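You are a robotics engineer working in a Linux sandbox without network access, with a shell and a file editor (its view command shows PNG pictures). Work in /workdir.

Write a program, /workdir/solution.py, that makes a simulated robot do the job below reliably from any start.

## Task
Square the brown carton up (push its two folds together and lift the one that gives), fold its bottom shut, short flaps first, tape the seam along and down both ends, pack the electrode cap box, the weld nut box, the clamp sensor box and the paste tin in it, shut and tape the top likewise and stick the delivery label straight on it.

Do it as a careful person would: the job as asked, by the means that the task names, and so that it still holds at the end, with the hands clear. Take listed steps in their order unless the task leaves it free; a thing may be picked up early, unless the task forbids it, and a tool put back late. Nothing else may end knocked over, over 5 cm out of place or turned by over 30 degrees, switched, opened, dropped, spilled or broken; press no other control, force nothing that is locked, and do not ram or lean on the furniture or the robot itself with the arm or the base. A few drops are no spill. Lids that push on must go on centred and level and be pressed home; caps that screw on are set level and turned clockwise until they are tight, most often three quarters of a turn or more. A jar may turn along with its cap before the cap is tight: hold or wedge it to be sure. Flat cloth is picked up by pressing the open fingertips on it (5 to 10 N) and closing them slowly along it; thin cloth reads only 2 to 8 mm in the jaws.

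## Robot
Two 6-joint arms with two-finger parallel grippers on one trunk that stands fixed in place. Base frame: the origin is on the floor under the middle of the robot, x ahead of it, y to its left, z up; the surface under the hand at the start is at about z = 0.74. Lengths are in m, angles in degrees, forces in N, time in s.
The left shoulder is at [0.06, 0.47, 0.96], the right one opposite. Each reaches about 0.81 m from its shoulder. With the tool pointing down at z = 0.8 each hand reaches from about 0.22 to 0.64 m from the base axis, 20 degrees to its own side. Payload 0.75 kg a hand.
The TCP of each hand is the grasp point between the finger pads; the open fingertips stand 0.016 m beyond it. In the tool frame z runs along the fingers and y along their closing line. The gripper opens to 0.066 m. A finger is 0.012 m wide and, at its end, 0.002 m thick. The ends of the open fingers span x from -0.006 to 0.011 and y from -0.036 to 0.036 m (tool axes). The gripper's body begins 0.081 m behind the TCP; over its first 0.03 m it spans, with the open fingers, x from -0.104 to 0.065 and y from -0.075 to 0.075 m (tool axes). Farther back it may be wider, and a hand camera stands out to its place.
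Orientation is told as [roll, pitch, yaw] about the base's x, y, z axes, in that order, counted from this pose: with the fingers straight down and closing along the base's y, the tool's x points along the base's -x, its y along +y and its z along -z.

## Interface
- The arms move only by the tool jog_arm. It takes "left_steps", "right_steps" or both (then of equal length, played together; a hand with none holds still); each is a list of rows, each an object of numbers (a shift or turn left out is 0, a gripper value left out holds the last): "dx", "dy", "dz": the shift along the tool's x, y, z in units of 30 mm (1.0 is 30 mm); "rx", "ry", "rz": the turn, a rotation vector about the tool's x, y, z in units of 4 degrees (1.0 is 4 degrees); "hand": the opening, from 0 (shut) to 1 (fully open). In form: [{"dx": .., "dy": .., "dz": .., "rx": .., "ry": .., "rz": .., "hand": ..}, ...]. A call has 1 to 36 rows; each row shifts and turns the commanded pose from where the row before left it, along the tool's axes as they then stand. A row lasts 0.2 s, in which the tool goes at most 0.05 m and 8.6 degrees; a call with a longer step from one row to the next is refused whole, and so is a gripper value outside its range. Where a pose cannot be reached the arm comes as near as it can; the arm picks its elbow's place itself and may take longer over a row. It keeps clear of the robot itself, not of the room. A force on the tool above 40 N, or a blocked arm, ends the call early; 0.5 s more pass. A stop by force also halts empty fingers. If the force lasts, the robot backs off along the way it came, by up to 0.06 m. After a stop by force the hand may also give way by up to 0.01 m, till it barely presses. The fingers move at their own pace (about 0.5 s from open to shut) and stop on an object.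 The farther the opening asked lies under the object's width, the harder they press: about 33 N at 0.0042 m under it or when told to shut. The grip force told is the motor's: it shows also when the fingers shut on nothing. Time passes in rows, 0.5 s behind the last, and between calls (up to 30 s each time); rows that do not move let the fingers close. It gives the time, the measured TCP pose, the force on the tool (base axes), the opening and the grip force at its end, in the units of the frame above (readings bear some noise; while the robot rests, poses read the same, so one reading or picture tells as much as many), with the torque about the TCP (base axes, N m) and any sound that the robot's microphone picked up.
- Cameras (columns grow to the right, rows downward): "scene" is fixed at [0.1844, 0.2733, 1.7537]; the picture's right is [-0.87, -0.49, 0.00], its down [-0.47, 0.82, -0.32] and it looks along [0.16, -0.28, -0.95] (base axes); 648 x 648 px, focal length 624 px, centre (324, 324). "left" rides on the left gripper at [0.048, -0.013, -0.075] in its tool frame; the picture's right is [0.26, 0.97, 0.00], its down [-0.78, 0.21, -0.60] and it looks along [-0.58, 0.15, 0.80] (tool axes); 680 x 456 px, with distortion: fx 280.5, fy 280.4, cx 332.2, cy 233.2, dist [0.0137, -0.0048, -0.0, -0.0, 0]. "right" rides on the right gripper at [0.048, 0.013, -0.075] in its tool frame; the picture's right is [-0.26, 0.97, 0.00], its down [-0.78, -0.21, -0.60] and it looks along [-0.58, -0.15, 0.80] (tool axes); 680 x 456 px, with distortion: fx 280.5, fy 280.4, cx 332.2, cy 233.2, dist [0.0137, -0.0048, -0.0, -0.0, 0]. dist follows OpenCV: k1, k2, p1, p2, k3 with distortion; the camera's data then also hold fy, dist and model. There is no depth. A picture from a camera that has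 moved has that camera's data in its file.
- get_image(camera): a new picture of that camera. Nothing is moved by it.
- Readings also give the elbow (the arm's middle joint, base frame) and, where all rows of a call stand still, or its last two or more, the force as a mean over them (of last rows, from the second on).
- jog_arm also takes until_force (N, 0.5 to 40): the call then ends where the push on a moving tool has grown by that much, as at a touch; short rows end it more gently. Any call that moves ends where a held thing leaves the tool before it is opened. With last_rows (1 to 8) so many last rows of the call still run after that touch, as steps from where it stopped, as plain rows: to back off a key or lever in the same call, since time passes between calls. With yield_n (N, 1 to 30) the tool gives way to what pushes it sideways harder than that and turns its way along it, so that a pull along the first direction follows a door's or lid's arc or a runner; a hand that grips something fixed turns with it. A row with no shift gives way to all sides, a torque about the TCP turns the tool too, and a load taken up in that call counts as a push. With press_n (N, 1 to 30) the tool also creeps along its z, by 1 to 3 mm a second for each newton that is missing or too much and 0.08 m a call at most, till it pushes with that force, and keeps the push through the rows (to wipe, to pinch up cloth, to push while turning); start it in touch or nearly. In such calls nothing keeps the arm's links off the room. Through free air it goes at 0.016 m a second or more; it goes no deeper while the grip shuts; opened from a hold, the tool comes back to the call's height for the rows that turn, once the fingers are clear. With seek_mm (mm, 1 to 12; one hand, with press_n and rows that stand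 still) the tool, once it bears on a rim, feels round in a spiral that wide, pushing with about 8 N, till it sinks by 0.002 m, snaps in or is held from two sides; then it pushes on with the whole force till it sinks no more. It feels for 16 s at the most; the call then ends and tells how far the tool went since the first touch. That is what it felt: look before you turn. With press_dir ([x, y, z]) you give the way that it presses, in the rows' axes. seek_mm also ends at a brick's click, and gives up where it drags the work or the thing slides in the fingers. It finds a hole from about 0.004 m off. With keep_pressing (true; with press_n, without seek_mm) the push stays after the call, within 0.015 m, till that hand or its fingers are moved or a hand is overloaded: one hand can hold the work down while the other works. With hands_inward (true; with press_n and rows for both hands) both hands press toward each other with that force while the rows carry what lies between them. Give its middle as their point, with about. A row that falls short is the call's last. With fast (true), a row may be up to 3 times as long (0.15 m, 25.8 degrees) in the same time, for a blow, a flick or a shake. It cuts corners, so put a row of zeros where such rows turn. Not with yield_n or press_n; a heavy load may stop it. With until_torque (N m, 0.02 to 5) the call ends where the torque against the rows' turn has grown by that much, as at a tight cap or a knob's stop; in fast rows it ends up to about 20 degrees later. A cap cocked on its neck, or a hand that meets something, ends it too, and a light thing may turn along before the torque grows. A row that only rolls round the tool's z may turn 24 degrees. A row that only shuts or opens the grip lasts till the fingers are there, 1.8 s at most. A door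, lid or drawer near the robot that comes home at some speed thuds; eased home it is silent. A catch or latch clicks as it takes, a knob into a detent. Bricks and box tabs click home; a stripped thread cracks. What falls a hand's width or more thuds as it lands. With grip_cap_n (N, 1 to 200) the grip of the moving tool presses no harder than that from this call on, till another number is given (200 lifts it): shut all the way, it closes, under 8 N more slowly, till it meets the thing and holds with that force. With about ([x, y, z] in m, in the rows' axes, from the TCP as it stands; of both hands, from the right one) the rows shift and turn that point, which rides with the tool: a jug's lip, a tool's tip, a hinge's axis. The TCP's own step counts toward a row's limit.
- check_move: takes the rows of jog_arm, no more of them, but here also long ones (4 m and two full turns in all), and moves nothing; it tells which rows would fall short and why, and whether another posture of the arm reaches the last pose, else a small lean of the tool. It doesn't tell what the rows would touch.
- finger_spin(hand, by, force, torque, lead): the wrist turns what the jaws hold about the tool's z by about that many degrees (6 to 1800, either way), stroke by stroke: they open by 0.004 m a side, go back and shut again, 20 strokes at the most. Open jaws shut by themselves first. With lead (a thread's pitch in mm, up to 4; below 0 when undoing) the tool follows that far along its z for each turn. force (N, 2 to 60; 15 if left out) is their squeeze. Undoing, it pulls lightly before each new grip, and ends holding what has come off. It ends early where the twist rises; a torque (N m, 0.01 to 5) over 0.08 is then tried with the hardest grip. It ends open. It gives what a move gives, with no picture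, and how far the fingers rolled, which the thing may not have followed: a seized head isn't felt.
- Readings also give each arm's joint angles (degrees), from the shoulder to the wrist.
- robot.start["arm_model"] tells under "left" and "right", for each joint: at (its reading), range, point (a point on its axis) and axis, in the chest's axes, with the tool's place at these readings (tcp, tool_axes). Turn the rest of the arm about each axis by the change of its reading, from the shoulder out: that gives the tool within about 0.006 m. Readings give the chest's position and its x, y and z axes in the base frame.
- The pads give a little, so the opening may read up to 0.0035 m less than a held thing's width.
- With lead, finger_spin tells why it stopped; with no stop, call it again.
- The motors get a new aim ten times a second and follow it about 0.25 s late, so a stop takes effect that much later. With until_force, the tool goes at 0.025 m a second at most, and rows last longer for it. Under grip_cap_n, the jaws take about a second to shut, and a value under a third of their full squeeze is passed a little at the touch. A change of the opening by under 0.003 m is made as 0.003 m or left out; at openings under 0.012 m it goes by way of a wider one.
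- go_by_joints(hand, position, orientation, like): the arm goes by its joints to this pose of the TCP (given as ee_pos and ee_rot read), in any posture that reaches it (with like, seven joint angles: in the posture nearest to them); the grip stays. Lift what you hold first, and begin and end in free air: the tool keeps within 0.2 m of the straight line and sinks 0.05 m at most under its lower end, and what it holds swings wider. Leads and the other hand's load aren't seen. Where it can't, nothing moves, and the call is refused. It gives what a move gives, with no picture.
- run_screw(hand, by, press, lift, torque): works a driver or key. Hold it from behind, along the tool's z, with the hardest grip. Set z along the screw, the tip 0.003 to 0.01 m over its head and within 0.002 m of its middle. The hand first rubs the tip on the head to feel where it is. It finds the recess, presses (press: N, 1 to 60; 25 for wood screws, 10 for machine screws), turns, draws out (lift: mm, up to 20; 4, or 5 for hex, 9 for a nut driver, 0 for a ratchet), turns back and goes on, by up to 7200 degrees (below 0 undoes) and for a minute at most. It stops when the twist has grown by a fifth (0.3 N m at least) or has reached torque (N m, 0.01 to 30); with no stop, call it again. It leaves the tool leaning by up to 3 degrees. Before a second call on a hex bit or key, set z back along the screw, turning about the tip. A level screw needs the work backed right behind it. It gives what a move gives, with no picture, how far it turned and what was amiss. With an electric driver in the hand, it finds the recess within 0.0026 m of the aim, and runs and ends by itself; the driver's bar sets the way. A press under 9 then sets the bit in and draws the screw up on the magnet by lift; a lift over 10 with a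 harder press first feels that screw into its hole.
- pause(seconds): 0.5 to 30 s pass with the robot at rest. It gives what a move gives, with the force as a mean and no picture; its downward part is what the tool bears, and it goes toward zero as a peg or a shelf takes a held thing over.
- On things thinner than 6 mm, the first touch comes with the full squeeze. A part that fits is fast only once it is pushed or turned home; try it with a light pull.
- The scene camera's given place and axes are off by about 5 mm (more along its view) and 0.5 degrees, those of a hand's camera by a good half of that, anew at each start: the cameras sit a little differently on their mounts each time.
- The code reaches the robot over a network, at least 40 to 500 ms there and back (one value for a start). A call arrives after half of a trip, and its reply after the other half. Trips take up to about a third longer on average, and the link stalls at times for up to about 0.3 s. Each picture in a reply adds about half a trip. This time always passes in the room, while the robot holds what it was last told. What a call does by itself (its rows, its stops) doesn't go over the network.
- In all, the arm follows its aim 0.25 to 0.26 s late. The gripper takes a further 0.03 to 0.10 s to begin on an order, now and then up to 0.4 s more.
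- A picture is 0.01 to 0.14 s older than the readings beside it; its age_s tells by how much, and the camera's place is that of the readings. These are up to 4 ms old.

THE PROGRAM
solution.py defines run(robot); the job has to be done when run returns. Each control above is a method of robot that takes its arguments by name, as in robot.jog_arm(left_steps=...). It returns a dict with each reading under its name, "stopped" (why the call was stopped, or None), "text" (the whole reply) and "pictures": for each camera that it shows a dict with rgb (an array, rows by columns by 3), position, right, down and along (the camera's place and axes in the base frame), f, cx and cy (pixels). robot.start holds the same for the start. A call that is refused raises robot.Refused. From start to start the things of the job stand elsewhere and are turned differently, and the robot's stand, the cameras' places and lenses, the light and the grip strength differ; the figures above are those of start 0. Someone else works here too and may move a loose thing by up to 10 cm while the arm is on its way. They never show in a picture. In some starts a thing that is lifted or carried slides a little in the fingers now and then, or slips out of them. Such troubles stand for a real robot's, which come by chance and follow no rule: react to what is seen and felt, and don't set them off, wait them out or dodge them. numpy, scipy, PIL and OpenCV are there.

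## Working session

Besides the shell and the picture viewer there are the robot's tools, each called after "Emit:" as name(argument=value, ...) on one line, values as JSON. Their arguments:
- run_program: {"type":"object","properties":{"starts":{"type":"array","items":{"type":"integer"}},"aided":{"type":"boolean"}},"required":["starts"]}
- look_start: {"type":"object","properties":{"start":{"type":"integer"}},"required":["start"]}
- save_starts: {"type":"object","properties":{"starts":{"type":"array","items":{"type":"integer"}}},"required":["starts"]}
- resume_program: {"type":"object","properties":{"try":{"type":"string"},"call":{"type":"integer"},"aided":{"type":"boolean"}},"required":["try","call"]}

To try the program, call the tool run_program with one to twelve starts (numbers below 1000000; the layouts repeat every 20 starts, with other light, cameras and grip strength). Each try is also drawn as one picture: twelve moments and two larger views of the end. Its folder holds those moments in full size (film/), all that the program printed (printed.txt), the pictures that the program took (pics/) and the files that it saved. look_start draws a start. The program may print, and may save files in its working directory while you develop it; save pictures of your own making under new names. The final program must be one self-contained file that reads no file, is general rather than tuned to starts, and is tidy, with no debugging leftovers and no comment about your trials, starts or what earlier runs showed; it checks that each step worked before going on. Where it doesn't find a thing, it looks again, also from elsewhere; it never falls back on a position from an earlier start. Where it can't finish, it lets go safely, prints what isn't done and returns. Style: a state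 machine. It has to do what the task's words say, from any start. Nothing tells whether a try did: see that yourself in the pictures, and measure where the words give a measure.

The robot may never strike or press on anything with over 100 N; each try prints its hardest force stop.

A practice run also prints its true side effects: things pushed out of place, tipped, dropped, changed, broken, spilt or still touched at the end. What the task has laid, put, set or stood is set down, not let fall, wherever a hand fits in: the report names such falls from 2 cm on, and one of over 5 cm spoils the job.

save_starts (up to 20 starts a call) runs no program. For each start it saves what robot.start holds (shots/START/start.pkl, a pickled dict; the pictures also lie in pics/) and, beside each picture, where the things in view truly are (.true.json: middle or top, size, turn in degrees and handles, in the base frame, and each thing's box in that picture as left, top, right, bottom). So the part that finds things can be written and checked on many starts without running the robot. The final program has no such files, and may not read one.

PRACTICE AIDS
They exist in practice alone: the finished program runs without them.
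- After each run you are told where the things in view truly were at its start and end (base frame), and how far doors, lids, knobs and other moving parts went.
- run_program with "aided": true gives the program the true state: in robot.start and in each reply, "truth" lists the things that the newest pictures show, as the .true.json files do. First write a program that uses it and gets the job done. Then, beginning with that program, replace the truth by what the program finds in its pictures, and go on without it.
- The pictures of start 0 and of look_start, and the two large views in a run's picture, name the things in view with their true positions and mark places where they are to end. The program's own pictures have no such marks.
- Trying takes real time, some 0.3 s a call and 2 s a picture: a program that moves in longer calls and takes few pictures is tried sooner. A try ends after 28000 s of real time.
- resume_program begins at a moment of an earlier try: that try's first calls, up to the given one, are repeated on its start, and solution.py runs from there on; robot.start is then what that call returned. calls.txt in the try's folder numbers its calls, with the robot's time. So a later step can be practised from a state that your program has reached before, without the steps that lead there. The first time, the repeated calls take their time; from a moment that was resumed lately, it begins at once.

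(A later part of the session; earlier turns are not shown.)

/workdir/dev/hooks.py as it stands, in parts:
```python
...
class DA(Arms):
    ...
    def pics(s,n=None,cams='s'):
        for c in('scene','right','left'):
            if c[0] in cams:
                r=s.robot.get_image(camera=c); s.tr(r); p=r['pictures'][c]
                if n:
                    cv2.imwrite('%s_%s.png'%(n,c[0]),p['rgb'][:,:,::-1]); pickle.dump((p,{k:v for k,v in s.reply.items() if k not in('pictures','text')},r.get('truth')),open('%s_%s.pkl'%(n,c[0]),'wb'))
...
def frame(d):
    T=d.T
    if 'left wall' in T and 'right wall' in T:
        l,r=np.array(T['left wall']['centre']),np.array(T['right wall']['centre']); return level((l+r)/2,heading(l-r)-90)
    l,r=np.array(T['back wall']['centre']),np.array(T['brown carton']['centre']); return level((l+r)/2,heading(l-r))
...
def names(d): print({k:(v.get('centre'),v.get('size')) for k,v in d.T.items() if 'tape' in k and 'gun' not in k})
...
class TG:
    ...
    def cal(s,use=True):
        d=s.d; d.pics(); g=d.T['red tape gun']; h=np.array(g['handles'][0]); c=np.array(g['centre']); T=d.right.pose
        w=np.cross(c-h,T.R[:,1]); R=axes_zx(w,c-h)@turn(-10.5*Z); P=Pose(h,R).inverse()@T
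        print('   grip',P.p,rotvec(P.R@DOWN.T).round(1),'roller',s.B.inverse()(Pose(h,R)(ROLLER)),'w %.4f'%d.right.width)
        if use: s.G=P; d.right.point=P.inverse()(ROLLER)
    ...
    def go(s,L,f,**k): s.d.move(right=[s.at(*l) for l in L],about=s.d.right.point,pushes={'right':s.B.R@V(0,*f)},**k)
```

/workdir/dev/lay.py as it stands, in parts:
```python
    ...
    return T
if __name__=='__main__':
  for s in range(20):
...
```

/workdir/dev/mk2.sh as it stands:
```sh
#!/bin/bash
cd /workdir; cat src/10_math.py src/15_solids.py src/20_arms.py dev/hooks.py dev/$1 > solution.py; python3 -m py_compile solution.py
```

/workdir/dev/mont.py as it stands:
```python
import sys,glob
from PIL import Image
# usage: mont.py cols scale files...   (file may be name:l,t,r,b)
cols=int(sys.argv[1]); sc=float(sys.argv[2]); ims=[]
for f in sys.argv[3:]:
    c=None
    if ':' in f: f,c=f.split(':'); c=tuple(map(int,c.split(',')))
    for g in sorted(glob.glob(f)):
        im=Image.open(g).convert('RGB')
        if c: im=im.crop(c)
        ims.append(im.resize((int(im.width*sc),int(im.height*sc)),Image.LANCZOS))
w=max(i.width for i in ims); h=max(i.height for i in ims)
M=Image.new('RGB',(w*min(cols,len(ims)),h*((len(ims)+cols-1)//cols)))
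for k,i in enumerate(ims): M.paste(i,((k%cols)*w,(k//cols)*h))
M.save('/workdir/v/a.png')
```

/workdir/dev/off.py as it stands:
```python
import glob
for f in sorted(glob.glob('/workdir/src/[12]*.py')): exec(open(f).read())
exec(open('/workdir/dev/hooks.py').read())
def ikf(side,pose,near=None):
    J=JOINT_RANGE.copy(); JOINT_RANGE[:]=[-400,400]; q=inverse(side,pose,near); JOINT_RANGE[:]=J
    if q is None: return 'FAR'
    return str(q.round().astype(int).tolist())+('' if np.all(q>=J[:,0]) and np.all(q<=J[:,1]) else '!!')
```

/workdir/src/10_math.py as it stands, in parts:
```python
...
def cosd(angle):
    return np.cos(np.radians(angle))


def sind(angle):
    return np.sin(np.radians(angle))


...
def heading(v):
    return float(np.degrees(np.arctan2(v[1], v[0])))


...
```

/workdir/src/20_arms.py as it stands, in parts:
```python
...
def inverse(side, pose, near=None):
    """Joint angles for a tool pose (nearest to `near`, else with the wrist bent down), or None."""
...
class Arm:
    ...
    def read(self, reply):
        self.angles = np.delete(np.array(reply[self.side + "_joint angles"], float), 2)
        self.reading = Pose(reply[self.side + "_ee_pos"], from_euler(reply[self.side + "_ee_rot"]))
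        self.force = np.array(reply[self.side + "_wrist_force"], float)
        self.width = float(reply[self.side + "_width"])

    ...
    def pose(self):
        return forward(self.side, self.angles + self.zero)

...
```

```bash
cd /workdir; cat dev/sfm.py dev/fit2.py; ls shots/0 shots/0/pics; cat shots/0/pics/*scene*.true.json | head -c 5000
```

```text
from lib import *
import sys,glob
from scipy.optimize import least_squares
from scipy.sparse import lil_matrix
D=sys.argv[1]
F=sorted(glob.glob(D+'/right*.pkl'))+sorted(glob.glob(D+'/left*.pkl'))+[D+'/scene.pkl']
S=[pickle.load(open(f,'rb')) for f in F]
sift=cv2.SIFT_create(contrastThreshold=0.02)
def norm(c,uv):
    K=np.array([[c['f'],0,c['cx']],[0,c.get('fy',c['f']),c['cy']],[0,0,1]])
    return cv2.undistortPoints(uv.reshape(-1,1,2).astype(float),K,np.array(c.get('dist',np.zeros(5)),float)).reshape(-1,2)
KP=[];DS=[];C0=[]
for c,r,_ in S:
    g=cv2.cvtColor(c['rgb'],cv2.COLOR_RGB2GRAY)
    m=cv2.erode((cv2.GaussianBlur(g,(0,0),6)>70).astype(np.uint8),np.ones((5,5)))
    k,ds=sift.detectAndCompute(g,m); uv=np.array([p.pt for p in k])-0.25+0.5
    ds=np.sqrt(ds/ds.sum(1,keepdims=True)).astype(np.float32)
    n=norm(c,uv); R=np.column_stack([c['right'],c['down'],c['along']]); u,_,vt=np.linalg.svd(R); R=u@vt
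    KP.append(n);DS.append(ds);C0.append((np.array(c['position']),R))
bf=cv2.BFMatcher(); par={}
def find(x):
    while par.setdefault(x,x)!=x: x=par[x]
    return x
def rays(i,idx): 
    v=np.c_[KP[i][idx],np.ones(len(idx))]@C0[i][1].T; return v/np.linalg.norm(v,axis=1,keepdims=True)
for i in range(len(S)):
    for j in range(i):
        m=[a for a,b in bf.knnMatch(DS[i],DS[j],k=2) if a.distance<0.72*b.distance]
        if len(m)<12: continue
        ia=np.array([a.queryIdx for a in m]);ib=np.array([a.trainIdx for a in m])
        a,b=rays(i,ia),rays(j,ib)
        def hit(o,v):
            t=(0.76-o[2])/np.minimum(v[:,2],-1e-3); return o+t[:,None]*v
        E,ok=cv2.findEssentialMat(KP[i][ia],KP[j][ib],np.eye(3),cv2.RANSAC,0.999,1.0/280)
        if E is None or ok.sum()<12: continue
        ok=ok.ravel()>0
        for x,y in zip(ia[ok],ib[ok]): par[find((i,x))]=find((j,y))
T={}
for x in list(par): T.setdefault(find(x),[]).append(x)
T=[t for t in T.values() if len(t)>=3 and len({i for i,_ in t})==len(t)]
def tri(t,C):
    A=np.zeros((3,3));b=np.zeros(3)
    for i,k in t:
        v=unit(C[i][1]@np.r_[KP[i][k],1]);M=np.eye(3)-np.outer(v,v);A+=M;b+=M@C[i][0]
    return np.linalg.solve(A+1e-9*np.eye(3),b),np.linalg.eigvalsh(A)[0]
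P=[tri(t,C0) for t in T]
keep=[k for k,(p,e) in enumerate(P) if e>0.02 and 0.1<p[0]<0.82 and 0.65<p[2]<1.05 and abs(p[1])<0.7]
T=[T[k] for k in keep];P=np.array([P[k][0] for k in keep])
ci=np.array([i for t in T for i,_ in t]);pi=np.array([n for n,t in enumerate(T) for _ in t]);ob=np.array([KP[i][k] for t in T for i,k in t])
print(len(T),len(ob),np.bincount(ci,minlength=len(S)))
N=len(S);cp=np.array([c[0] for c in C0]);cR=np.array([c[1] for c in C0]);cp0=cp.copy();cR0=cR.copy()
import scipy.sparse as sp, scipy.sparse.linalg as sl
def skew(v):
    M=np.zeros(v.shape[:-1]+(3,3));M[...,0,1]=-v[...,2];M[...,0,2]=v[...,1];M[...,1,0]=v[...,2];M[...,1,2]=-v[...,0];M[...,2,0]=-v[...,1];M[...,2,1]=v[...,0];return M
for it,sc in enumerate([20]*4+[8]*4+[3]*5+[1.5]*6+[0.7]*10):
    dv=P[pi]-cp[ci]; x=np.einsum('nji,nj->ni',cR[ci],dv); e=(x[:,:2]/x[:,2:]-ob)*280
    Jx=np.zeros((len(x),2,3));Jx[:,0,0]=Jx[:,1,1]=1/x[:,2];Jx[:,:,2]=-x[:,:2]/x[:,2:]**2;Jx*=280
    JP=Jx@cR[ci].transpose(0,2,1);JR=JP@skew(dv)
    w=1/np.sqrt(1+(e**2).sum(1)/sc**2)*(x[:,2]>0.05)
    J=np.concatenate([-JP,JR,JP],2)*w[:,None,None]
    cols=np.concatenate([ci[:,None]*6+np.arange(6),N*6+pi[:,None]*3+np.arange(3)],1)
    A=sp.csr_matrix((J.ravel(),(np.repeat(np.arange(2*len(x)),9),np.repeat(cols,2,0).ravel())),shape=(2*len(x),6*N+3*len(P)))
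    pw=np.r_[np.tile([1/0.03]*3+[1/0.2]*3,N),np.full(3*len(P),3.)]
    pr=np.r_[np.c_[cp-cp0,[logR(a@b.T) for a,b in zip(cR,cR0)]].ravel(),np.zeros(3*len(P))]
    dx=sl.spsolve((A.T@A+sp.diags(pw**2)).tocsc(),-(A.T@(e*w[:,None]).ravel())-pw**2*pr)
    dc=dx[:6*N].reshape(N,6);cp+=dc[:,:3];cR=np.array([expR(a)@b for a,b in zip(dc[:,3:],cR)]);P+=dx[6*N:].reshape(-1,3)
en=np.linalg.norm(e,axis=1);print('median',np.median(en),(en<1).mean())
good=np.bincount(ci[en<1],minlength=N)
pickle.dump((F,cp,cR,cp0,cR0,good,P,[s[1] for s in S]),open(D+'/sfm.out','wb'))
for i in range(0,N,3): print(F[i][-11:-4],good[i],np.round((cp[i]-cp0[i])*1000),np.round(np.degrees(logR(cR[i]@cR0[i].T)),1))
from lib import *
import sys
from scipy.optimize import least_squares
def grav(a,q):
    def U(q):
        p,R,e,w=fk(a,q); return 9.81*(0.8*(e[2]+.96)/2*1+0.9*(e[2]+w[2])/2+0.75*(w+R@V(-0.015,0,0.095))[2])
    return np.array([(U(q+np.eye(6)[k]*.01)-U(q))/np.radians(.01) for k in range(6)])
for D in sys.argv[1:]:
  F,cp,cR,cp0,cR0,good,P,rd=pickle.load(open(D+'/sfm.out','rb'))
  I=[(a,i) for a in SG for i,f in enumerate(F) if '/'+a in f and good[i]>70]
  Q={i:np.delete(rd[i][a+'_joint angles'],2) for a,i in I}
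  G={i:grav(a,Q[i]) for a,i in I}
  for mode in ('off','off+grav','off+grav+sin'):
    def res(x,out=False):
        r=[]
        for a,i in I:
            y=x[7:37] if a=='left' else x[37:]
            q=Q[i]; dq=y[:6].copy()
            if 'grav' in mode: dq+=y[12:18]*G[i]
            if 'sin' in mode: dq+=y[18:24]*np.sin(np.radians(q))+y[24:30]*np.cos(np.radians(q))
            p0,Ra=fk(a,q)[:2];p1,Rb=fk(a,q+dq)[:2]
            c=Ra.T@(cp0[i]-p0)+y[6:9]/1000; C=expR(np.radians(y[9:12]))@Ra.T@cR0[i]
            Rg=expR(np.radians(x[3:6])); o=V(.4,-.1,.9)
            r.append(np.r_[1000*(p1+Rb@c-(o+(1+x[6]/100)*Rg@(cp[i]-o)+x[:3]/1000)),np.degrees(logR(Rb@C@(Rg@cR[i]).T))*6])
        r=np.array(r)
        return r if out else np.r_[r.ravel(),x*0.03]
    s=least_squares(res,np.zeros(67),loss='soft_l1'); x=s.x; r=res(x,True)
    print(D,mode,'gauge',x[:7].round(1))
    for a,y in(('left',x[7:37]),('right',x[37:])):
        m=np.array([b==a for b,_ in I]); print('  ',a,'res mm',r[m,:3].std(0).round(1),'deg',(r[m,3:].std(0)/6).round(2),'off',y[:6].round(1),'mount',y[6:12].round(1),'grav',y[12:18].round(2))
shots/0:
pics
start.pkl

shots/0/pics:
000_left.json
000_left.png
000_left.true.json
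000_right.json
000_right.png
000_right.true.json
000_scene.json
000_scene.png
000_scene.true.json
{"time_s": 0.0, "things": [{"name": "brown carton", "centre": [0.385, -0.082, 0.742], "size": [0.24, 0.101, 0.004], "yaw": -104.0, "tilt": 0, "foot_top_z": [0.74, 0.743], "box": [260, 285, 374, 356]}, {"name": "electrode cap box", "centre": [0.302, 0.171, 0.754], "size": [0.088, 0.04, 0.028], "yaw": 52.0, "tilt": 0, "foot_top_z": [0.74, 0.768], "box": [266, 415, 328, 462]}, {"name": "brown carton inside", "top": [0.342, -0.071, 0.828], "size": [0.228, 0.158], "yaw": -104.0}, {"name": "weld nut box", "centre": [0.308, 0.353, 0.759], "size": [0.07, 0.048, 0.038], "yaw": 37.0, "tilt": 0, "foot_top_z": [0.74, 0.778], "box": [205, 523, 257, 564]}, {"name": "clamp sensor box", "centre": [0.39, 0.128, 0.757], "size": [0.095, 0.045, 0.034], "yaw": 82.0, "tilt": 0, "foot_top_z": [0.74, 0.774], "box": [233, 355, 293, 421]}, {"name": "paste tin", "centre": [0.551, 0.081, 0.758], "size": [0.056, 0.056, 0.037], "yaw": -179.0, "tilt": 0, "foot_top_z": [0.74, 0.777], "box": [177, 298, 214, 336]}, {"name": "delivery label", "centre": [0.517, 0.269, 0.815], "size": [0.076, 0.114, 0.0], "yaw": -55.0, "tilt": 0, "foot_top_z": [0.814, 0.816], "box": [100, 390, 177, 444]}, {"name": "label feeder", "centre": [0.538, 0.284, 0.777], "size": [0.12, 0.118, 0.075], "yaw": -55.0, "tilt": 0, "foot_top_z": [0.74, 0.815], "box": [83, 379, 168, 463]}, {"name": "brown carton left bottom flap", "centre": [0.307, -0.025, 0.749], "handles": [[0.266, -0.043, 0.75]], "moves": "turns", "axis": [-0.25, -0.97, 0.03], "pivot": [0.349, -0.036, 0.749], "now": 0.0, "shut_open": [90.0, 0.0], "box": [302, 285, 406, 387]}, {"name": "brown carton front bottom flap", "centre": [0.294, -0.058, 0.742], "handles": [[0.27, -0.012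, 0.742]], "moves": "turns", "axis": [0.25, 0.97, 0.0], "pivot": [0.336, -0.069, 0.742], "now": 0.0, "shut_open": [90.0, 0.0], "box": [304, 286, 435, 390]}, {"name": "brown carton left wall", "centre": [0.394, -0.048, 0.749], "moves": "turns", "axis": [-0.97, 0.25, 0.0], "pivot": [0.373, -0.13, 0.75], "now": 2.0, "shut_open": [90.0, 0.0], "box": [261, 250, 370, 354]}, {"name": "brown carton back bottom flap", "centre": [0.252, -0.223, 0.752], "handles": [[0.209, -0.252, 0.752]], "moves": "turns", "axis": [-0.25, -0.97, 0.0], "pivot": [0.294, -0.234, 0.752], "now": 0.0, "shut_open": [90.0, 0.0], "box": [374, 198, 499, 318]}, {"name": "brown carton back wall", "centre": [0.343, -0.246, 0.752], "moves": "turns", "axis": [-0.97, 0.25, 0.0], "pivot": [0.313, -0.362, 0.75], "now": 178.0, "shut_open": [90.0, 0.0], "box": [329, 191, 463, 286]}, {"name": "brown carton left top flap", "centre": [0.481, -0.07, 0.749], "handles": [[0.515, -0.079, 0.749]], "moves": "turns", "axis": [0.25, 0.97, -0.03], "pivot": [0.439, -0.059, 0.749], "now": 0.0, "shut_open": [90.0, 0.0], "box": [228, 220, 330, 315]}, {"name": "brown carton front top flap", "centre": [0.476, -0.105, 0.742], "handles": [[0.51, -0.114, 0.742]], "moves": "turns", "axis": [-0.25, -0.97, 0.0], "pivot": [0.434, -0.094, 0.742], "now": 0.0, "shut_open": [90.0, 0.0], "box": [227, 219, 330, 314]}, {"name": "brown carton back top flap", "centre": [0.434, -0.27, 0.752], "handles": [[0.467, -0.278, 0.752]], "moves": "turns", "axis": [0.25, 0.97, 0.0], "pivot": [0.392, -0.259, 0.752], "now": 0.0, "shut_open": [90.0, 0.0], "box": [296, 136, 393, 247]}]}
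```

View /workdir/start0/pics/000_scene.png

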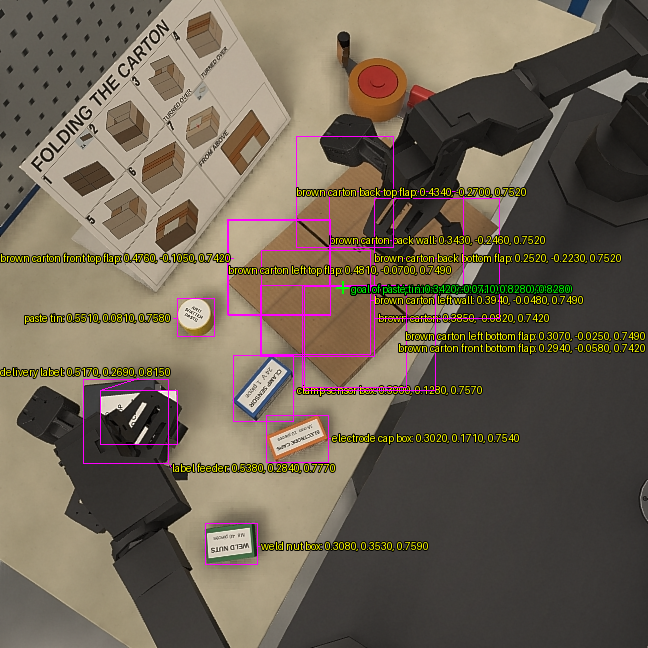

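```bash
cd /workdir; cat > dev/e27.py <<'EOF'
def run(robot):
    d=DA(robot,7,41); d.flaps=False
    d.pics(); B=frame(d); g=TG(d,B); g.cal(); print(B.p,heading(B.R[:,0]))
    def rl(): return '%s q%s'%((B.inverse()(d.right.pose(d.right.point))*1000).round(),d.right.q.round())
    for psi in (-10,-25,-40,-50):
        try:
            g.go([(-0.15,0.005,psi)],(0,0),step=0.01)
            g.go([(-0.136,0.005,psi)],(0,0),step=0.005)
            g.go([(-0.136,0.005,psi)],(8,0),rows=4); d.st('psi %d '%psi+rl(),'r')
            g.go([(-0.136,0.03,psi)],(8,0),step=0.004); d.st('psi %d '%psi+rl(),'r'); d.pics('p%d'%-psi,'sr'); names(d)
            if any('tape' in k and 'gun' not in k for k in d.T): break
            g.go([(-0.15,0.03,psi)],(0,0),step=0.005)
        except Failed as e: print(psi,e); break
EOF
dev/mk2.sh e27.py; python3 - <<'EOF'
import json,glob,pickle
for s in range(20):
    st=pickle.load(open('/workdir/shots/%d/start.pkl'%s,'rb'))
    T={}
    for f in glob.glob('/workdir/shots/%d/pics/*.true.json'%s):
        for u in json.load(open(f))['things']: T[u['name']]=u
    c=st['pictures']['scene']
    print(s,st['chest position'],[round(x,2) for x in c['position']],round(c['f']),c['rgb'].shape[:2],c.get('dist'),[ (k[:4],T[k]['size'],T[k]['foot_top_z'][0]) for k in ('electrode cap box','paste tin','delivery label') if k in T])
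EOF
```

```text
0 [-0.0, 0.0001, 0.9601] [np.float64(0.18), np.float64(0.27), np.float64(1.75)] 624 (648, 648) None [('elec', [0.088, 0.04, 0.028], 0.74), ('past', [0.056, 0.056, 0.037], 0.74), ('deli', [0.076, 0.114, 0.0], 0.814)]
1 [0.0, 0.0, 0.96] [np.float64(0.18), np.float64(-0.04), np.float64(1.77)] 572 (648, 648) None [('elec', [0.088, 0.04, 0.028], 0.74), ('past', [0.056, 0.056, 0.037], 0.74), ('deli', [0.076, 0.114, 0.0], 0.814)]
2 [-0.0001, 0.0, 0.96] [np.float64(0.19), np.float64(-0.14), np.float64(1.81)] 526 (648, 648) None [('elec', [0.088, 0.04, 0.028], 0.74), ('past', [0.056, 0.056, 0.037], 0.74), ('deli', [0.076, 0.114, 0.0], 0.814)]
3 [0.0, 0.0, 0.9601] [np.float64(0.3), np.float64(-0.02), np.float64(1.82)] 687 (648, 648) None [('elec', [0.088, 0.04, 0.028], 0.74), ('past', [0.056, 0.056, 0.037], 0.74), ('deli', [0.076, 0.114, 0.0], 0.814)]
4 [0.0, 0.0, 0.96] [np.float64(0.05), np.float64(0.02), np.float64(1.75)] 757 (648, 648) None [('elec', [0.088, 0.04, 0.028], 0.74), ('past', [0.056, 0.056, 0.037], 0.74), ('deli', [0.076, 0.114, 0.0], 0.814)]
5 [-0.0001, 0.0002, 0.96] [np.float64(0.05), np.float64(-0.3), np.float64(2.11)] 821 (648, 648) None [('elec', [0.088, 0.04, 0.028], 0.74), ('past', [0.056, 0.056, 0.037], 0.74), ('deli', [0.076, 0.114, 0.0], 0.814)]
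6 [-0.0001, 0.0001, 0.96] [np.float64(-0.04), np.float64(-0.05), np.float64(2.11)] 803 (648, 648) None [('elec', [0.088, 0.04, 0.028], 0.74), ('past', [0.056, 0.056, 0.037], 0.74), ('deli', [0.076, 0.114, 0.0], 0.814)]
7 [0.0001, -0.0, 0.9601] [np.float64(0.14), np.float64(-0.36), np.float64(1.75)] 528 (648, 648) None [('elec', [0.088, 0.04, 0.028], 0.74), ('past', [0.056, 0.056, 0.037], 0.74), ('deli', [0.076, 0.114, 0.0], 0.814)]
8 [-0.0001, 0.0001, 0.9602] [np.float64(0.15), np.float64(-0.32), np.float64(1.74)] 572 (648, 648) None [('elec', [0.088, 0.04, 0.028], 0.74), ('past', [0.056, 0.056, 0.037], 0.74), ('deli', [0.076, 0.114, 0.0], 0.814)]
9 [0.0, -0.0001, 0.9598] [np.float64(0.13), np.float64(-0.13), np.float64(1.79)] 540 (648, 648) None [('elec', [0.088, 0.04, 0.028], 0.74), ('past', [0.056, 0.056, 0.037], 0.74), ('deli', [0.076, 0.114, 0.0], 0.814)]
10 [-0.0, 0.0001, 0.96] [np.float64(0.0), np.float64(0.08), np.float64(2.04)] 890 (648, 648) None [('elec', [0.088, 0.04, 0.028], 0.74), ('past', [0.056, 0.056, 0.037], 0.74), ('deli', [0.076, 0.114, 0.0], 0.814)]
11 [0.0001, 0.0, 0.9601] [np.float64(-0.11), np.float64(-0.11), np.float64(2.1)] 805 (648, 648) None [('elec', [0.088, 0.04, 0.028], 0.74), ('past', [0.056, 0.056, 0.037], 0.74), ('deli', [0.076, 0.114, 0.0], 0.814)]
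12 [0.0, -0.0, 0.9601] [np.float64(0.12), np.float64(-0.31), np.float64(1.76)] 521 (648, 648) None [('elec', [0.088, 0.04, 0.028], 0.74), ('past', [0.056, 0.056, 0.037], 0.74), ('deli', [0.076, 0.114, 0.0], 0.814)]
13 [-0.0001, 0.0001, 0.9601] [np.float64(0.2), np.float64(0.11), np.float64(1.8)] 570 (648, 648) None [('elec', [0.088, 0.04, 0.028], 0.74), ('past', [0.056, 0.056, 0.037], 0.74), ('deli', [0.076, 0.114, 0.0], 0.814)]
14 [0.0001, 0.0001, 0.96] [np.float64(0.1), np.float64(-0.33), np.float64(1.76)] 583 (648, 648) None [('elec', [0.088, 0.04, 0.028], 0.74), ('past', [0.056, 0.056, 0.037], 0.74), ('deli', [0.076, 0.114, 0.0], 0.814)]
15 [-0.0, -0.0, 0.9599] [np.float64(-0.13), np.float64(0.04), np.float64(2.1)] 890 (648, 648) None [('elec', [0.088, 0.04, 0.028], 0.74), ('past', [0.056, 0.056, 0.037], 0.74), ('deli', [0.076, 0.114, 0.0], 0.814)]
16 [0.0, -0.0, 0.96] [np.float64(0.24), np.float64(0.04), np.float64(1.78)] 749 (648, 648) None [('elec', [0.088, 0.04, 0.028], 0.74), ('past', [0.056, 0.056, 0.037], 0.74), ('deli', [0.076, 0.114, 0.0], 0.814)]
17 [-0.0001, 0.0, 0.9601] [np.float64(-0.17), np.float64(-0.03), np.float64(2.03)] 890 (648, 648) None [('elec', [0.088, 0.04, 0.028], 0.74), ('past', [0.056, 0.056, 0.037], 0.74), ('deli', [0.076, 0.114, 0.0], 0.814)]
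18 [0.0, -0.0, 0.9601] [np.float64(0.08), np.float64(0.07), np.float64(1.78)] 648 (648, 648) None [('elec', [0.088, 0.04, 0.028], 0.74), ('past', [0.056, 0.056, 0.037], 0.74), ('deli', [0.076, 0.114, 0.0], 0.814)]
19 [-0.0, -0.0002, 0.96] [np.float64(0.09), np.float64(-0.33), np.float64(1.75)] 590 (648, 648) None [('elec', [0.088, 0.04, 0.028], 0.74), ('past', [0.056, 0.056, 0.037], 0.74), ('deli', [0.076, 0.114, 0.0], 0.814)]
```

Emit:
resume_program(try="041_start7", call=100, aided=true)

```text
start 7: the program ran to its end; ended at 178 s after 9 calls; force stops 1, the hardest at 40 N; side effects: spares back bottom is still touched; spares front bottom is still touched; spares gun is still touched; picture: runs/056_start7/film.png
truly, at the start (base frame, m): brown carton middle [0.335, -0.165, 0.742], turned -90.0 degrees; electrode cap box middle [0.25, 0.025, 0.754], turned -2.0 degrees; brown carton inside top [0.29, -0.165, 0.828], turned -90.0 degrees; weld nut box middle [0.396, 0.162, 0.759], turned -178.0 degrees; clamp sensor box middle [0.402, 0.024, 0.757], turned 55.0 degrees; paste tin middle [0.276, 0.214, 0.758], turned 58.0 degrees; delivery label middle [0.5, 0.075, 0.815], turned -90.0 degrees; brown carton back top flap middle [0.429, -0.335, 0.752], turned to 0.0 degrees (shut 90.0, open 0.0); brown carton back wall middle [0.335, -0.335, 0.752], turned to 178.0 degrees (shut 90.0, open 0.0); leaflet middle [0.669, -0.27, 0.873], turned -90.0 degrees; brown carton front top flap middle [0.429, -0.165, 0.742], turned to 0.0 degrees (shut 90.0, open 0.0); brown carton left top flap middle [0.425, -0.13, 0.749], turned to 0.0 degrees (shut 90.0, open 0.0); brown carton left wall middle [0.335, -0.13, 0.749], turned to 2.0 degrees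 (shut 90.0, open 0.0); brown carton back bottom flap middle [0.241, -0.335, 0.752], turned to 0.0 degrees (shut 90.0, open 0.0); red tape gun middle [0.374, -0.566, 0.769], turned 10.0 degrees; brown carton front bottom flap middle [0.241, -0.165, 0.742], turned to 0.0 degrees (shut 90.0, open 0.0)
truly, at the end (base frame, m): brown carton middle [0.237, -0.199, 0.876], turned -88.0 degrees; electrode cap box middle [0.25, 0.025, 0.754], turned -2.0 degrees; brown carton inside top [0.324, -0.197, 0.921], turned -88.0 degrees; weld nut box middle [0.396, 0.162, 0.759], turned -178.0 degrees; clamp sensor box middle [0.404, 0.024, 0.757], turned 56.0 degrees; paste tin middle [0.276, 0.214, 0.758], turned 58.0 degrees; delivery label middle [0.5, 0.075, 0.815], turned -90.0 degrees; brown carton left bottom flap middle [0.321, -0.12, 0.923], turned to 90.0 degrees (shut 90.0, open 0.0); brown carton left wall middle [0.321, -0.076, 0.876], turned to 89.0 degrees (shut 90.0, open 0.0); red tape gun middle [0.33, -0.421, 1.031], turned 95.0 degrees; brown carton front bottom flap middle [0.28, -0.198, 0.927], turned to 90.3 degrees (shut 90.0, open 0.0); brown carton back bottom flap middle [0.368, -0.198, 0.927], turned to 90.3 degrees (shut 90.0, open 0.0); brown carton back wall middle [0.411, -0.197, 0.876], turned to 91.0 degrees (shut 90.0, open 0.0); brown carton left top flap middle [0.321, -0.077, 0.786], turned to 0.0 degrees (shut 90.0, open 0.0); brown carton right bottom flap middle [0.327, -0.277, 0.923], turned to 90.0 degrees (shut 90.0, open 0.0); brown carton front top flap middle [0.236, -0.2, 0.783], turned to -1.1 degrees (shut 90.0, open 0.0)
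truly, parts that move: brown carton back top flap turns from 90 (shut) to 0 (open) degrees: 0 at the start, -6.7 to 2.7 on the way, 2.7 at the end; brown carton back wall turns from 90 (shut) to 0 (open) degrees: 178 at the start, 45 to 178 on the way, 91 at the end; brown carton front top flap turns from 90 (shut) to 0 (open) degrees: 0 at the start, -1.1 to 10.3 on the way, -1.1 at the end; brown carton left top flap turns from 90 (shut) to 0 (open) degrees: 0 at the start, 0 to 0 on the way, 0 at the end; brown carton left wall turns from 90 (shut) to 0 (open) degrees: 2 at the start, 2 to 135 on the way, 89 at the end; brown carton back bottom flap turns from 90 (shut) to 0 (open) degrees: 0 at the start, -1 to 90.3 on the way, 90.3 at the end; brown carton front bottom flap turns from 90 (shut) to 0 (open) degrees: 0 at the start, -0.4 to 90.3 on the way, 90.3 at the end; brown carton left bottom flap turns from 90 (shut) to 0 (open) degrees: 0 at the start, 0 to 108.7 on the way, 90 at the end
   grip [ 0.0428 -0.0026 -0.0114] [ 0.  -1.2  0. ] roller [-0.0415 -0.1561  0.0063] w 0.0195
[ 0.3245 -0.198   0.876 ] 1.643280654492784
psi -10 [  -6. -137.   -2.] q[  40.  -40.  162. -123.   48.  -35.] t174 R e[-2,6,-5] r[-2,1,1] F[-5,-3,-8] box[324,-198,876] -88.0 90
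  NOTE heard: rip
psi -10 [  -8. -137.   20.] q[  40.  -44.  159. -116.   44.  -45.] t176 R e[-3,8,-7] r[-3,1,2] F[-2,0,-13] box[324,-198,876] -88.0 90
{}
-25 the right arm cannot follow its path
```

```bash
cd /workdir; cat > dev/e27.py <<'EOF'
def run(robot):
    d=DA(robot,7,41); d.flaps=False
    d.pics(); B=frame(d); g=TG(d,B); g.cal(); print(B.p,heading(B.R[:,0]))
    def rl(): return '%s q%s'%((B.inverse()(d.right.pose(d.right.point))*1000).round(),d.right.q.round())
    psi=-5
    g.go([(-0.15,0.004,psi)],(0,0),step=0.01)
    g.go([(-0.136,0.004,psi)],(0,0),step=0.005)
    g.go([(-0.136,0.004,psi)],(8,0),rows=4); d.st('psi %d '%psi+rl(),'r')
    g.go([(-0.136,0.056,psi)],(8,0),step=0.004); d.st('psi %d '%psi+rl(),'r')
    g.go([(-0.124-0.012*cosd(a),0.0535+0.012*sind(a),psi) for a in (30,60,90)],(2,-8),step=0.004); d.st('psi %d '%psi+rl(),'r')
    g.go([(-0.05,0.0655,psi)],(2,-8),step=0.008); d.st('psi %d '%psi+rl(),'r')
    g.go([(-0.05,0.08,psi),(-0.03,0.10,psi)],(0,0),step=0.008); d.st('psi %d '%psi+rl(),'r')
    d.pics('a','sr')
EOF
dev/mk2.sh e27.py
```

```text
(no output)
```

Emit:
resume_program(try="041_start7", call=100, aided=true)

```text
start 7: the program ran to its end; ended at 185 s after 11 calls; force stops 0; side effects: spares back bottom is still touched; spares front bottom is still touched; spares gun is still touched; picture: runs/057_start7/film.png
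truly, at the start (base frame, m): brown carton middle [0.335, -0.165, 0.742], turned -90.0 degrees; electrode cap box middle [0.25, 0.025, 0.754], turned -2.0 degrees; brown carton inside top [0.29, -0.165, 0.828], turned -90.0 degrees; weld nut box middle [0.396, 0.162, 0.759], turned -178.0 degrees; clamp sensor box middle [0.402, 0.024, 0.757], turned 55.0 degrees; paste tin middle [0.276, 0.214, 0.758], turned 58.0 degrees; delivery label middle [0.5, 0.075, 0.815], turned -90.0 degrees; brown carton back top flap middle [0.429, -0.335, 0.752], turned to 0.0 degrees (shut 90.0, open 0.0); brown carton back wall middle [0.335, -0.335, 0.752], turned to 178.0 degrees (shut 90.0, open 0.0); leaflet middle [0.669, -0.27, 0.873], turned -90.0 degrees; brown carton front top flap middle [0.429, -0.165, 0.742], turned to 0.0 degrees (shut 90.0, open 0.0); brown carton left top flap middle [0.425, -0.13, 0.749], turned to 0.0 degrees (shut 90.0, open 0.0); brown carton left wall middle [0.335, -0.13, 0.749], turned to 2.0 degrees (shut 90.0, open 0.0); brown carton back bottom flap middle [0.241, -0.335, 0.752], turned to 0.0 degrees (shut 90.0, open 0.0); red tape gun middle [0.374, -0.566, 0.769], turned 10.0 degrees; brown carton front bottom flap middle [0.241, -0.165, 0.742], turned to 0.0 degrees (shut 90.0, open 0.0)
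truly, at the end (base frame, m): brown carton middle [0.237, -0.2, 0.876], turned -88.0 degrees; electrode cap box middle [0.25, 0.025, 0.754], turned -2.0 degrees; brown carton inside top [0.324, -0.197, 0.921], turned -88.0 degrees; weld nut box middle [0.396, 0.162, 0.759], turned -178.0 degrees; clamp sensor box middle [0.404, 0.024, 0.757], turned 56.0 degrees; paste tin middle [0.276, 0.214, 0.758], turned 58.0 degrees; delivery label middle [0.5, 0.075, 0.815], turned -90.0 degrees; brown carton left bottom flap middle [0.321, -0.12, 0.923], turned to 90.0 degrees (shut 90.0, open 0.0); brown carton left wall middle [0.321, -0.076, 0.876], turned to 89.0 degrees (shut 90.0, open 0.0); red tape gun middle [0.329, -0.288, 1.103], turned 69.0 degrees; brown carton front bottom flap middle [0.28, -0.198, 0.927], turned to 90.3 degrees (shut 90.0, open 0.0); brown carton back bottom flap middle [0.368, -0.198, 0.927], turned to 90.3 degrees (shut 90.0, open 0.0); brown carton back wall middle [0.411, -0.197, 0.876], turned to 91.0 degrees (shut 90.0, open 0.0); brown carton right bottom flap middle [0.327, -0.277, 0.923], turned to 90.0 degrees (shut 90.0, open 0.0); brown carton front top flap middle [0.236, -0.2, 0.783], turned to -1.0 degrees (shut 90.0, open 0.0); brown carton right wall middle [0.328, -0.32, 0.876], turned to 89.0 degrees (shut 90.0, open 0.0)
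truly, parts that move: brown carton back top flap turns from 90 (shut) to 0 (open) degrees: 0 at the start, 0 to 0 on the way, 0 at the end; brown carton back wall turns from 90 (shut) to 0 (open) degrees: 178 at the start, 91 to 178 on the way, 91 at the end; brown carton front top flap turns from 90 (shut) to 0 (open) degrees: 0 at the start, -1.1 to 0 on the way, -1 at the end; brown carton left top flap turns from 90 (shut) to 0 (open) degrees: 0 at the start, 0 to 0 on the way, 0 at the end; brown carton left wall turns from 90 (shut) to 0 (open) degrees: 2 at the start, 2 to 89 on the way, 89 at the end; brown carton back bottom flap turns from 90 (shut) to 0 (open) degrees: 0 at the start, 0 to 90.3 on the way, 90.3 at the end; brown carton front bottom flap turns from 90 (shut) to 0 (open) degrees: 0 at the start, 0 to 90.3 on the way, 90.3 at the end; brown carton left bottom flap turns from 90 (shut) to 0 (open) degrees: 90 at the start, 90 to 90 on the way, 90 at the end
   grip [ 0.0428 -0.0026 -0.0114] [ 0.  -1.2  0. ] roller [-0.0415 -0.1561  0.0063] w 0.0195
[ 0.3245 -0.198   0.876 ] 1.643280654492784
psi -5 [  -5. -137.   -1.] q[  46.  -37.  160. -118.   53.  -43.] t174 R e[-2,5,-4] r[-2,1,1] F[-7,-8,-6] box[324,-198,876] -88.0 90
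  NOTE heard: rip, rip
psi -5 [  -7. -135.   47.] q[  46.  -45.  153. -106.   47.  -61.] t177 R e[-2,9,-7] r[-2,1,2] F[-2,-1,-12] box[324,-198,876] -88.0 90
psi -5 [  -7. -135.   47.] q[  50.  -43.  150. -103.   50.  -64.] t179 R e[0,-1,-17] r[-3,2,0] F[-3,-9,-7] box[324,-198,876] -88.0 90
psi -5 [ -4. -87.  44.] q[  65.  -28.  141. -100.   65.  -59.] t182 R e[3,-9,-17] r[-9,2,-1] F[-1,-16,-7] box[324,-198,876] -88.0 90
  NOTE heard: rip, snap
psi -5 [ -2. -31.  96.] q[ 68. -27. 134. -96.  67. -67.] t184 R e[0,0,-4] r[0,0,0] F[0,-8,-8] box[324,-198,876] -88.0 90
```

```bash
cd /workdir; ls runs/057_start7 runs/057_start7/film; python3 dev/mont.py 2 1 runs/057_start7/a_s.png runs/057_start7/a_r.png
```

```text
runs/057_start7:
a_r.pkl
a_r.png
a_s.pkl
a_s.png
calls.txt
film
film.png
pics
printed.txt
solution.py
state.pkl
wl.pkl

runs/057_start7/film:
00_162s.png
01_162s.png
02_168s.png
03_168s.png
04_169s.png
05_169s.png
06_179s.png
07_179s.png
08_184s.png
09_184s.png
10_185s.png
11_185s.png
```

View /workdir/v/a.png

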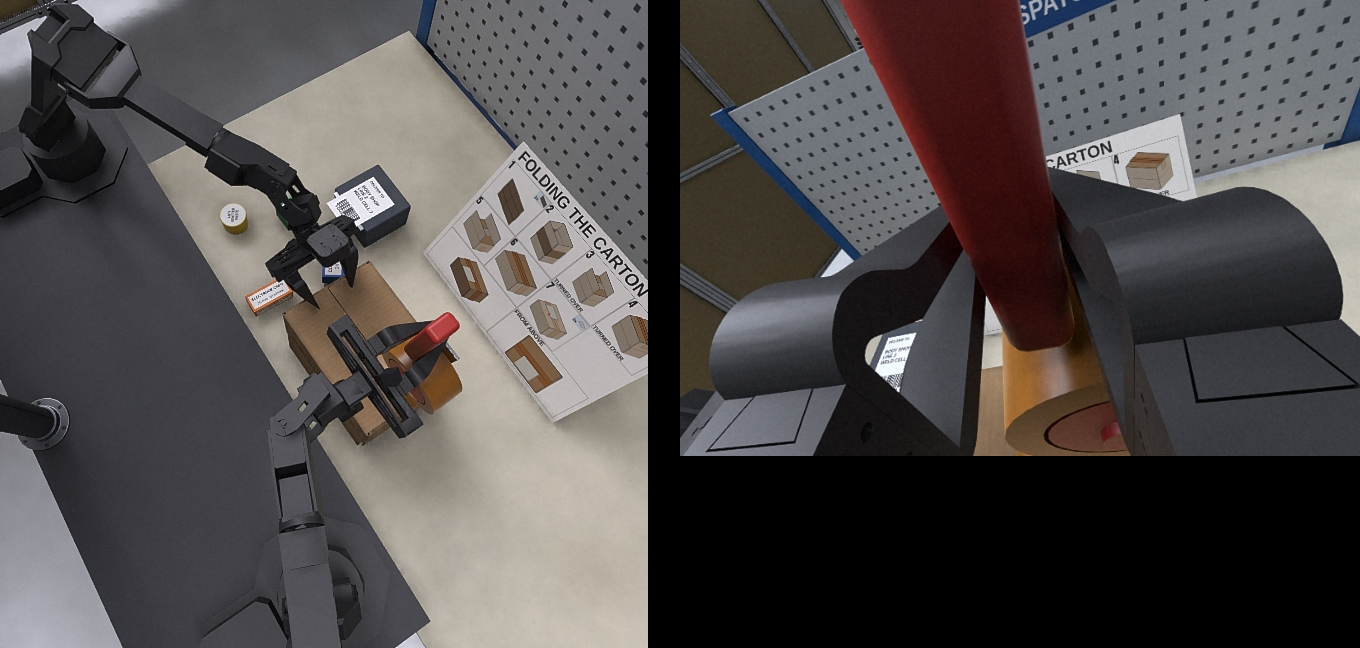

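View /workdir/runs/057_start7/film.png

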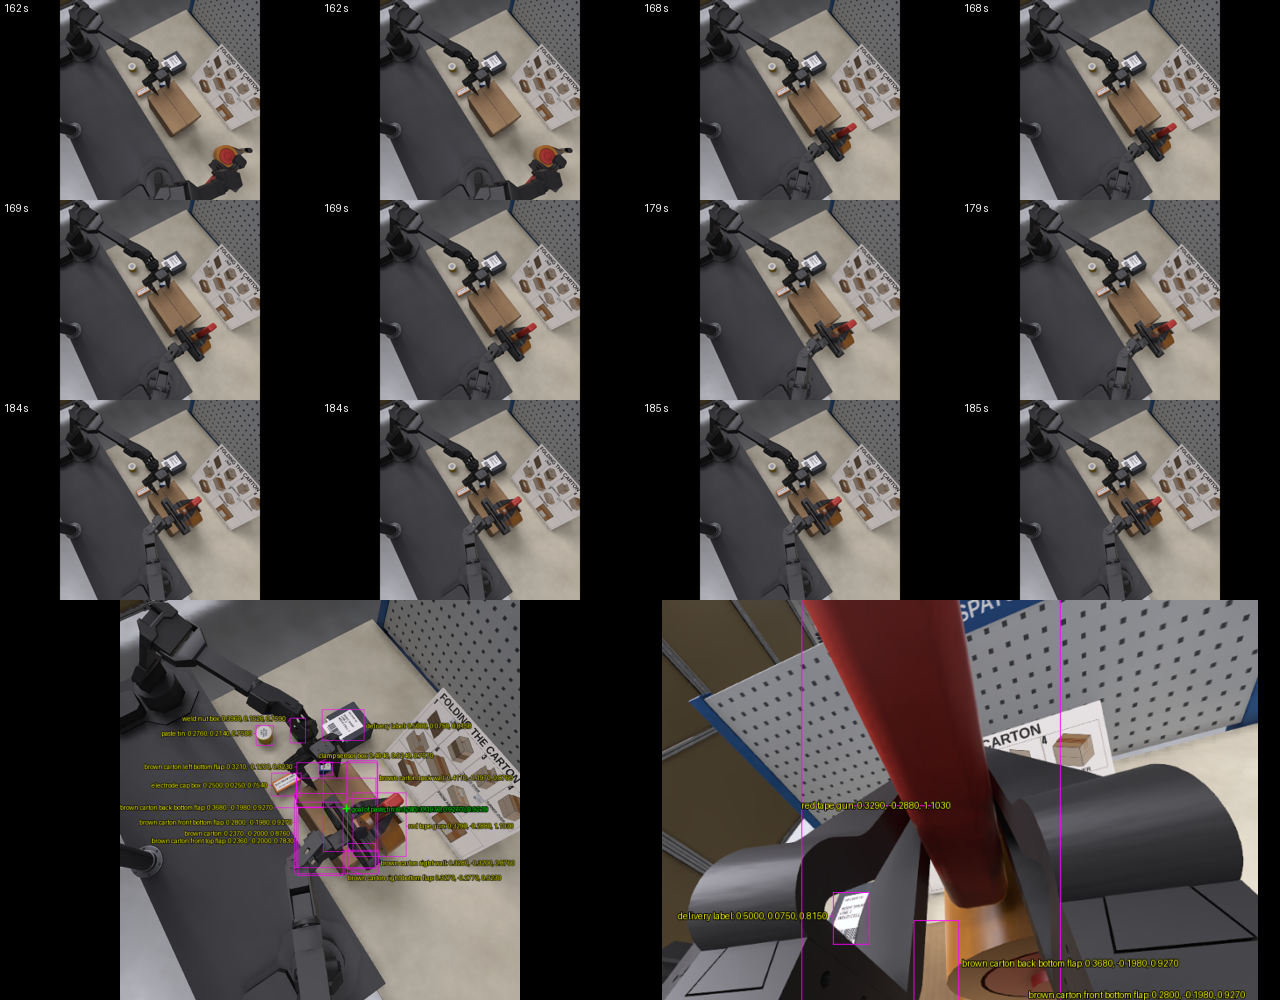

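```bash
cd /workdir; cat > dev/lay2.py <<'EOF'
exec(open('/workdir/dev/off.py').read())
def layout(s):
    T={}
    for f in glob.glob('/workdir/shots/%d/pics/*.true.json'%s):
        for u in json.load(open(f))['things']: T[u['name'].replace('brown carton ','')]=u
    return T
if __name__=='__main__':
  for s in range(20):
    T=layout(s); c=T.get('brown carton')
    t='%2d '%s+('C(%.2f,%.2f,%d)'%(*c['centre'][:2],c['yaw']+90) if c else 'C-')
    for k,n in (('red tape gun','gun'),('leaflet','leaf'),('delivery label','lab'),('electrode cap box','cap'),('weld nut box','nut'),('clamp sensor box','clp'),('paste tin','tin')):
        t+=' %s'%n+('(%.2f,%.2f,%d)'%(*T[k]['centre'][:2],T[k]['yaw']) if k in T else '-')
    print(t.replace('0.','.'))
  print(T['leaflet'],T['red tape gun'])
EOF
python3 dev/lay2.py
```

```text
 0 C(.39,-.08,-14) gun- leaf- lab(.52,.27,-55) cap(.30,.17,52) nut(.31,.35,37) clp(.39,.13,82) tin(.55,.08,-179)
 1 C(.39,-.16,-13) gun- leaf- lab(.58,.03,-56) cap(.35,.22,108) nut(.27,.07,-127) clp(.44,.10,52) tin(.52,.20,0)
 2 C(.33,-.18,-3) gun- leaf- lab(.60,.03,-77) cap(.30,.13,-10) nut(.32,-.01,0) clp(.43,.03,-85) tin(.40,.23,-150)
 3 C(.50,-.15,-12) gun- leaf- lab(.65,.08,-78) cap(.34,.07,-29) nut(.46,.05,93) clp(.49,.18,-98) tin(.41,.21,131)
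 4 C(.39,-.12,0) gun- leaf- lab(.55,.12,-90) cap(.47,.27,-18) nut(.34,.27,-117) clp(.44,.10,-178) tin(.57,-.02,-154)
 5 C(.39,-.21,0) gun- leaf(.72,-.32,-90) lab(.55,.03,-90) cap(.30,-.03,-2) nut(.36,.17,100) clp(.43,.06,-50) tin(.45,.16,171)
 6 C(.36,-.14,-11) gun- leaf- lab(.51,.10,-108) cap(.26,.07,-17) nut(.33,.21,121) clp(.41,.07,77) tin(.39,.31,78)
 7 C(.34,-.17,0) gun(.37,-.57,10) leaf(.67,-.27,-90) lab(.50,.07,-90) cap(.25,.03,-2) nut(.40,.16,-178) clp(.40,.02,55) tin(.28,.21,58)
 8 C(.46,-.19,6) gun- leaf- lab(.61,.03,-69) cap(.46,.01,10) nut(.34,.21,-165) clp(.40,.12,-150) tin(.54,.25,-75)
 9 C(.39,-.20,-2) gun- leaf- lab(.55,.03,-75) cap(.27,.04,-26) nut(.24,.18,-127) clp(.40,.08,-89) tin(.41,.24,11)
10 C(.40,-.20,-12) gun- leaf- lab(.55,.05,-74) cap(.28,.04,-1) nut(.30,.14,94) clp(.41,.04,21) tin(.43,.15,-156)
11 C(.35,-.15,-9) gun- leaf(.61,-.23,-89) lab(.54,.08,-82) cap(.25,.06,-1) nut(.24,.14,21) clp(.39,.11,60) tin(.28,.29,-52)
12 C(.40,-.22,-2) gun- leaf(.71,-.31,-97) lab(.52,.02,-100) cap(.41,-.03,-128) nut(.49,.18,-4) clp(.28,.07,-5) tin(.33,.14,-176)
13 C- gun- leaf- lab(.56,.18,-104) cap(.31,.05,8) nut(.28,.17,39) clp(.43,.09,-162) tin(.39,.30,145)
14 C(.38,-.26,6) gun- leaf- lab(.52,.13,-83) cap(.29,-.01,-59) nut(.31,.10,-30) clp(.40,-.06,122) tin(.40,.13,112)
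15 C(.37,-.16,-6) gun- leaf- lab(.57,.06,-109) cap(.42,.10,-42) nut(.33,.21,-128) clp(.45,.01,-174) tin(.45,.24,74)
16 C(.43,-.12,0) gun- leaf- lab(.60,.12,-90) cap(.38,.26,-141) nut(.35,.16,4) clp(.48,.04,0) tin(.51,.22,-153)
17 C- gun(.37,-.44,20) leaf- lab(.56,.18,-110) cap(.26,.10,6) nut(.29,.27,175) clp(.42,.16,-178) tin(.39,.28,35)
18 C(.35,-.16,14) gun- leaf- lab(.51,.12,-96) cap(.29,.06,75) nut(.51,.24,89) clp(.40,.20,-66) tin(.29,.31,145)
19 C(.35,-.16,25) gun- leaf- lab(.46,.21,-73) cap(.28,.04,0) nut(.27,.16,14) clp(.43,.05,-13) tin(.33,.31,33)Traceback (most recent call last):
  File "/workdir/dev/lay2.py", line 14, in <module>
    print(T['leaflet'],T['red tape gun'])
          ~^^^^^^^^^^^
KeyError: 'leaflet'
```

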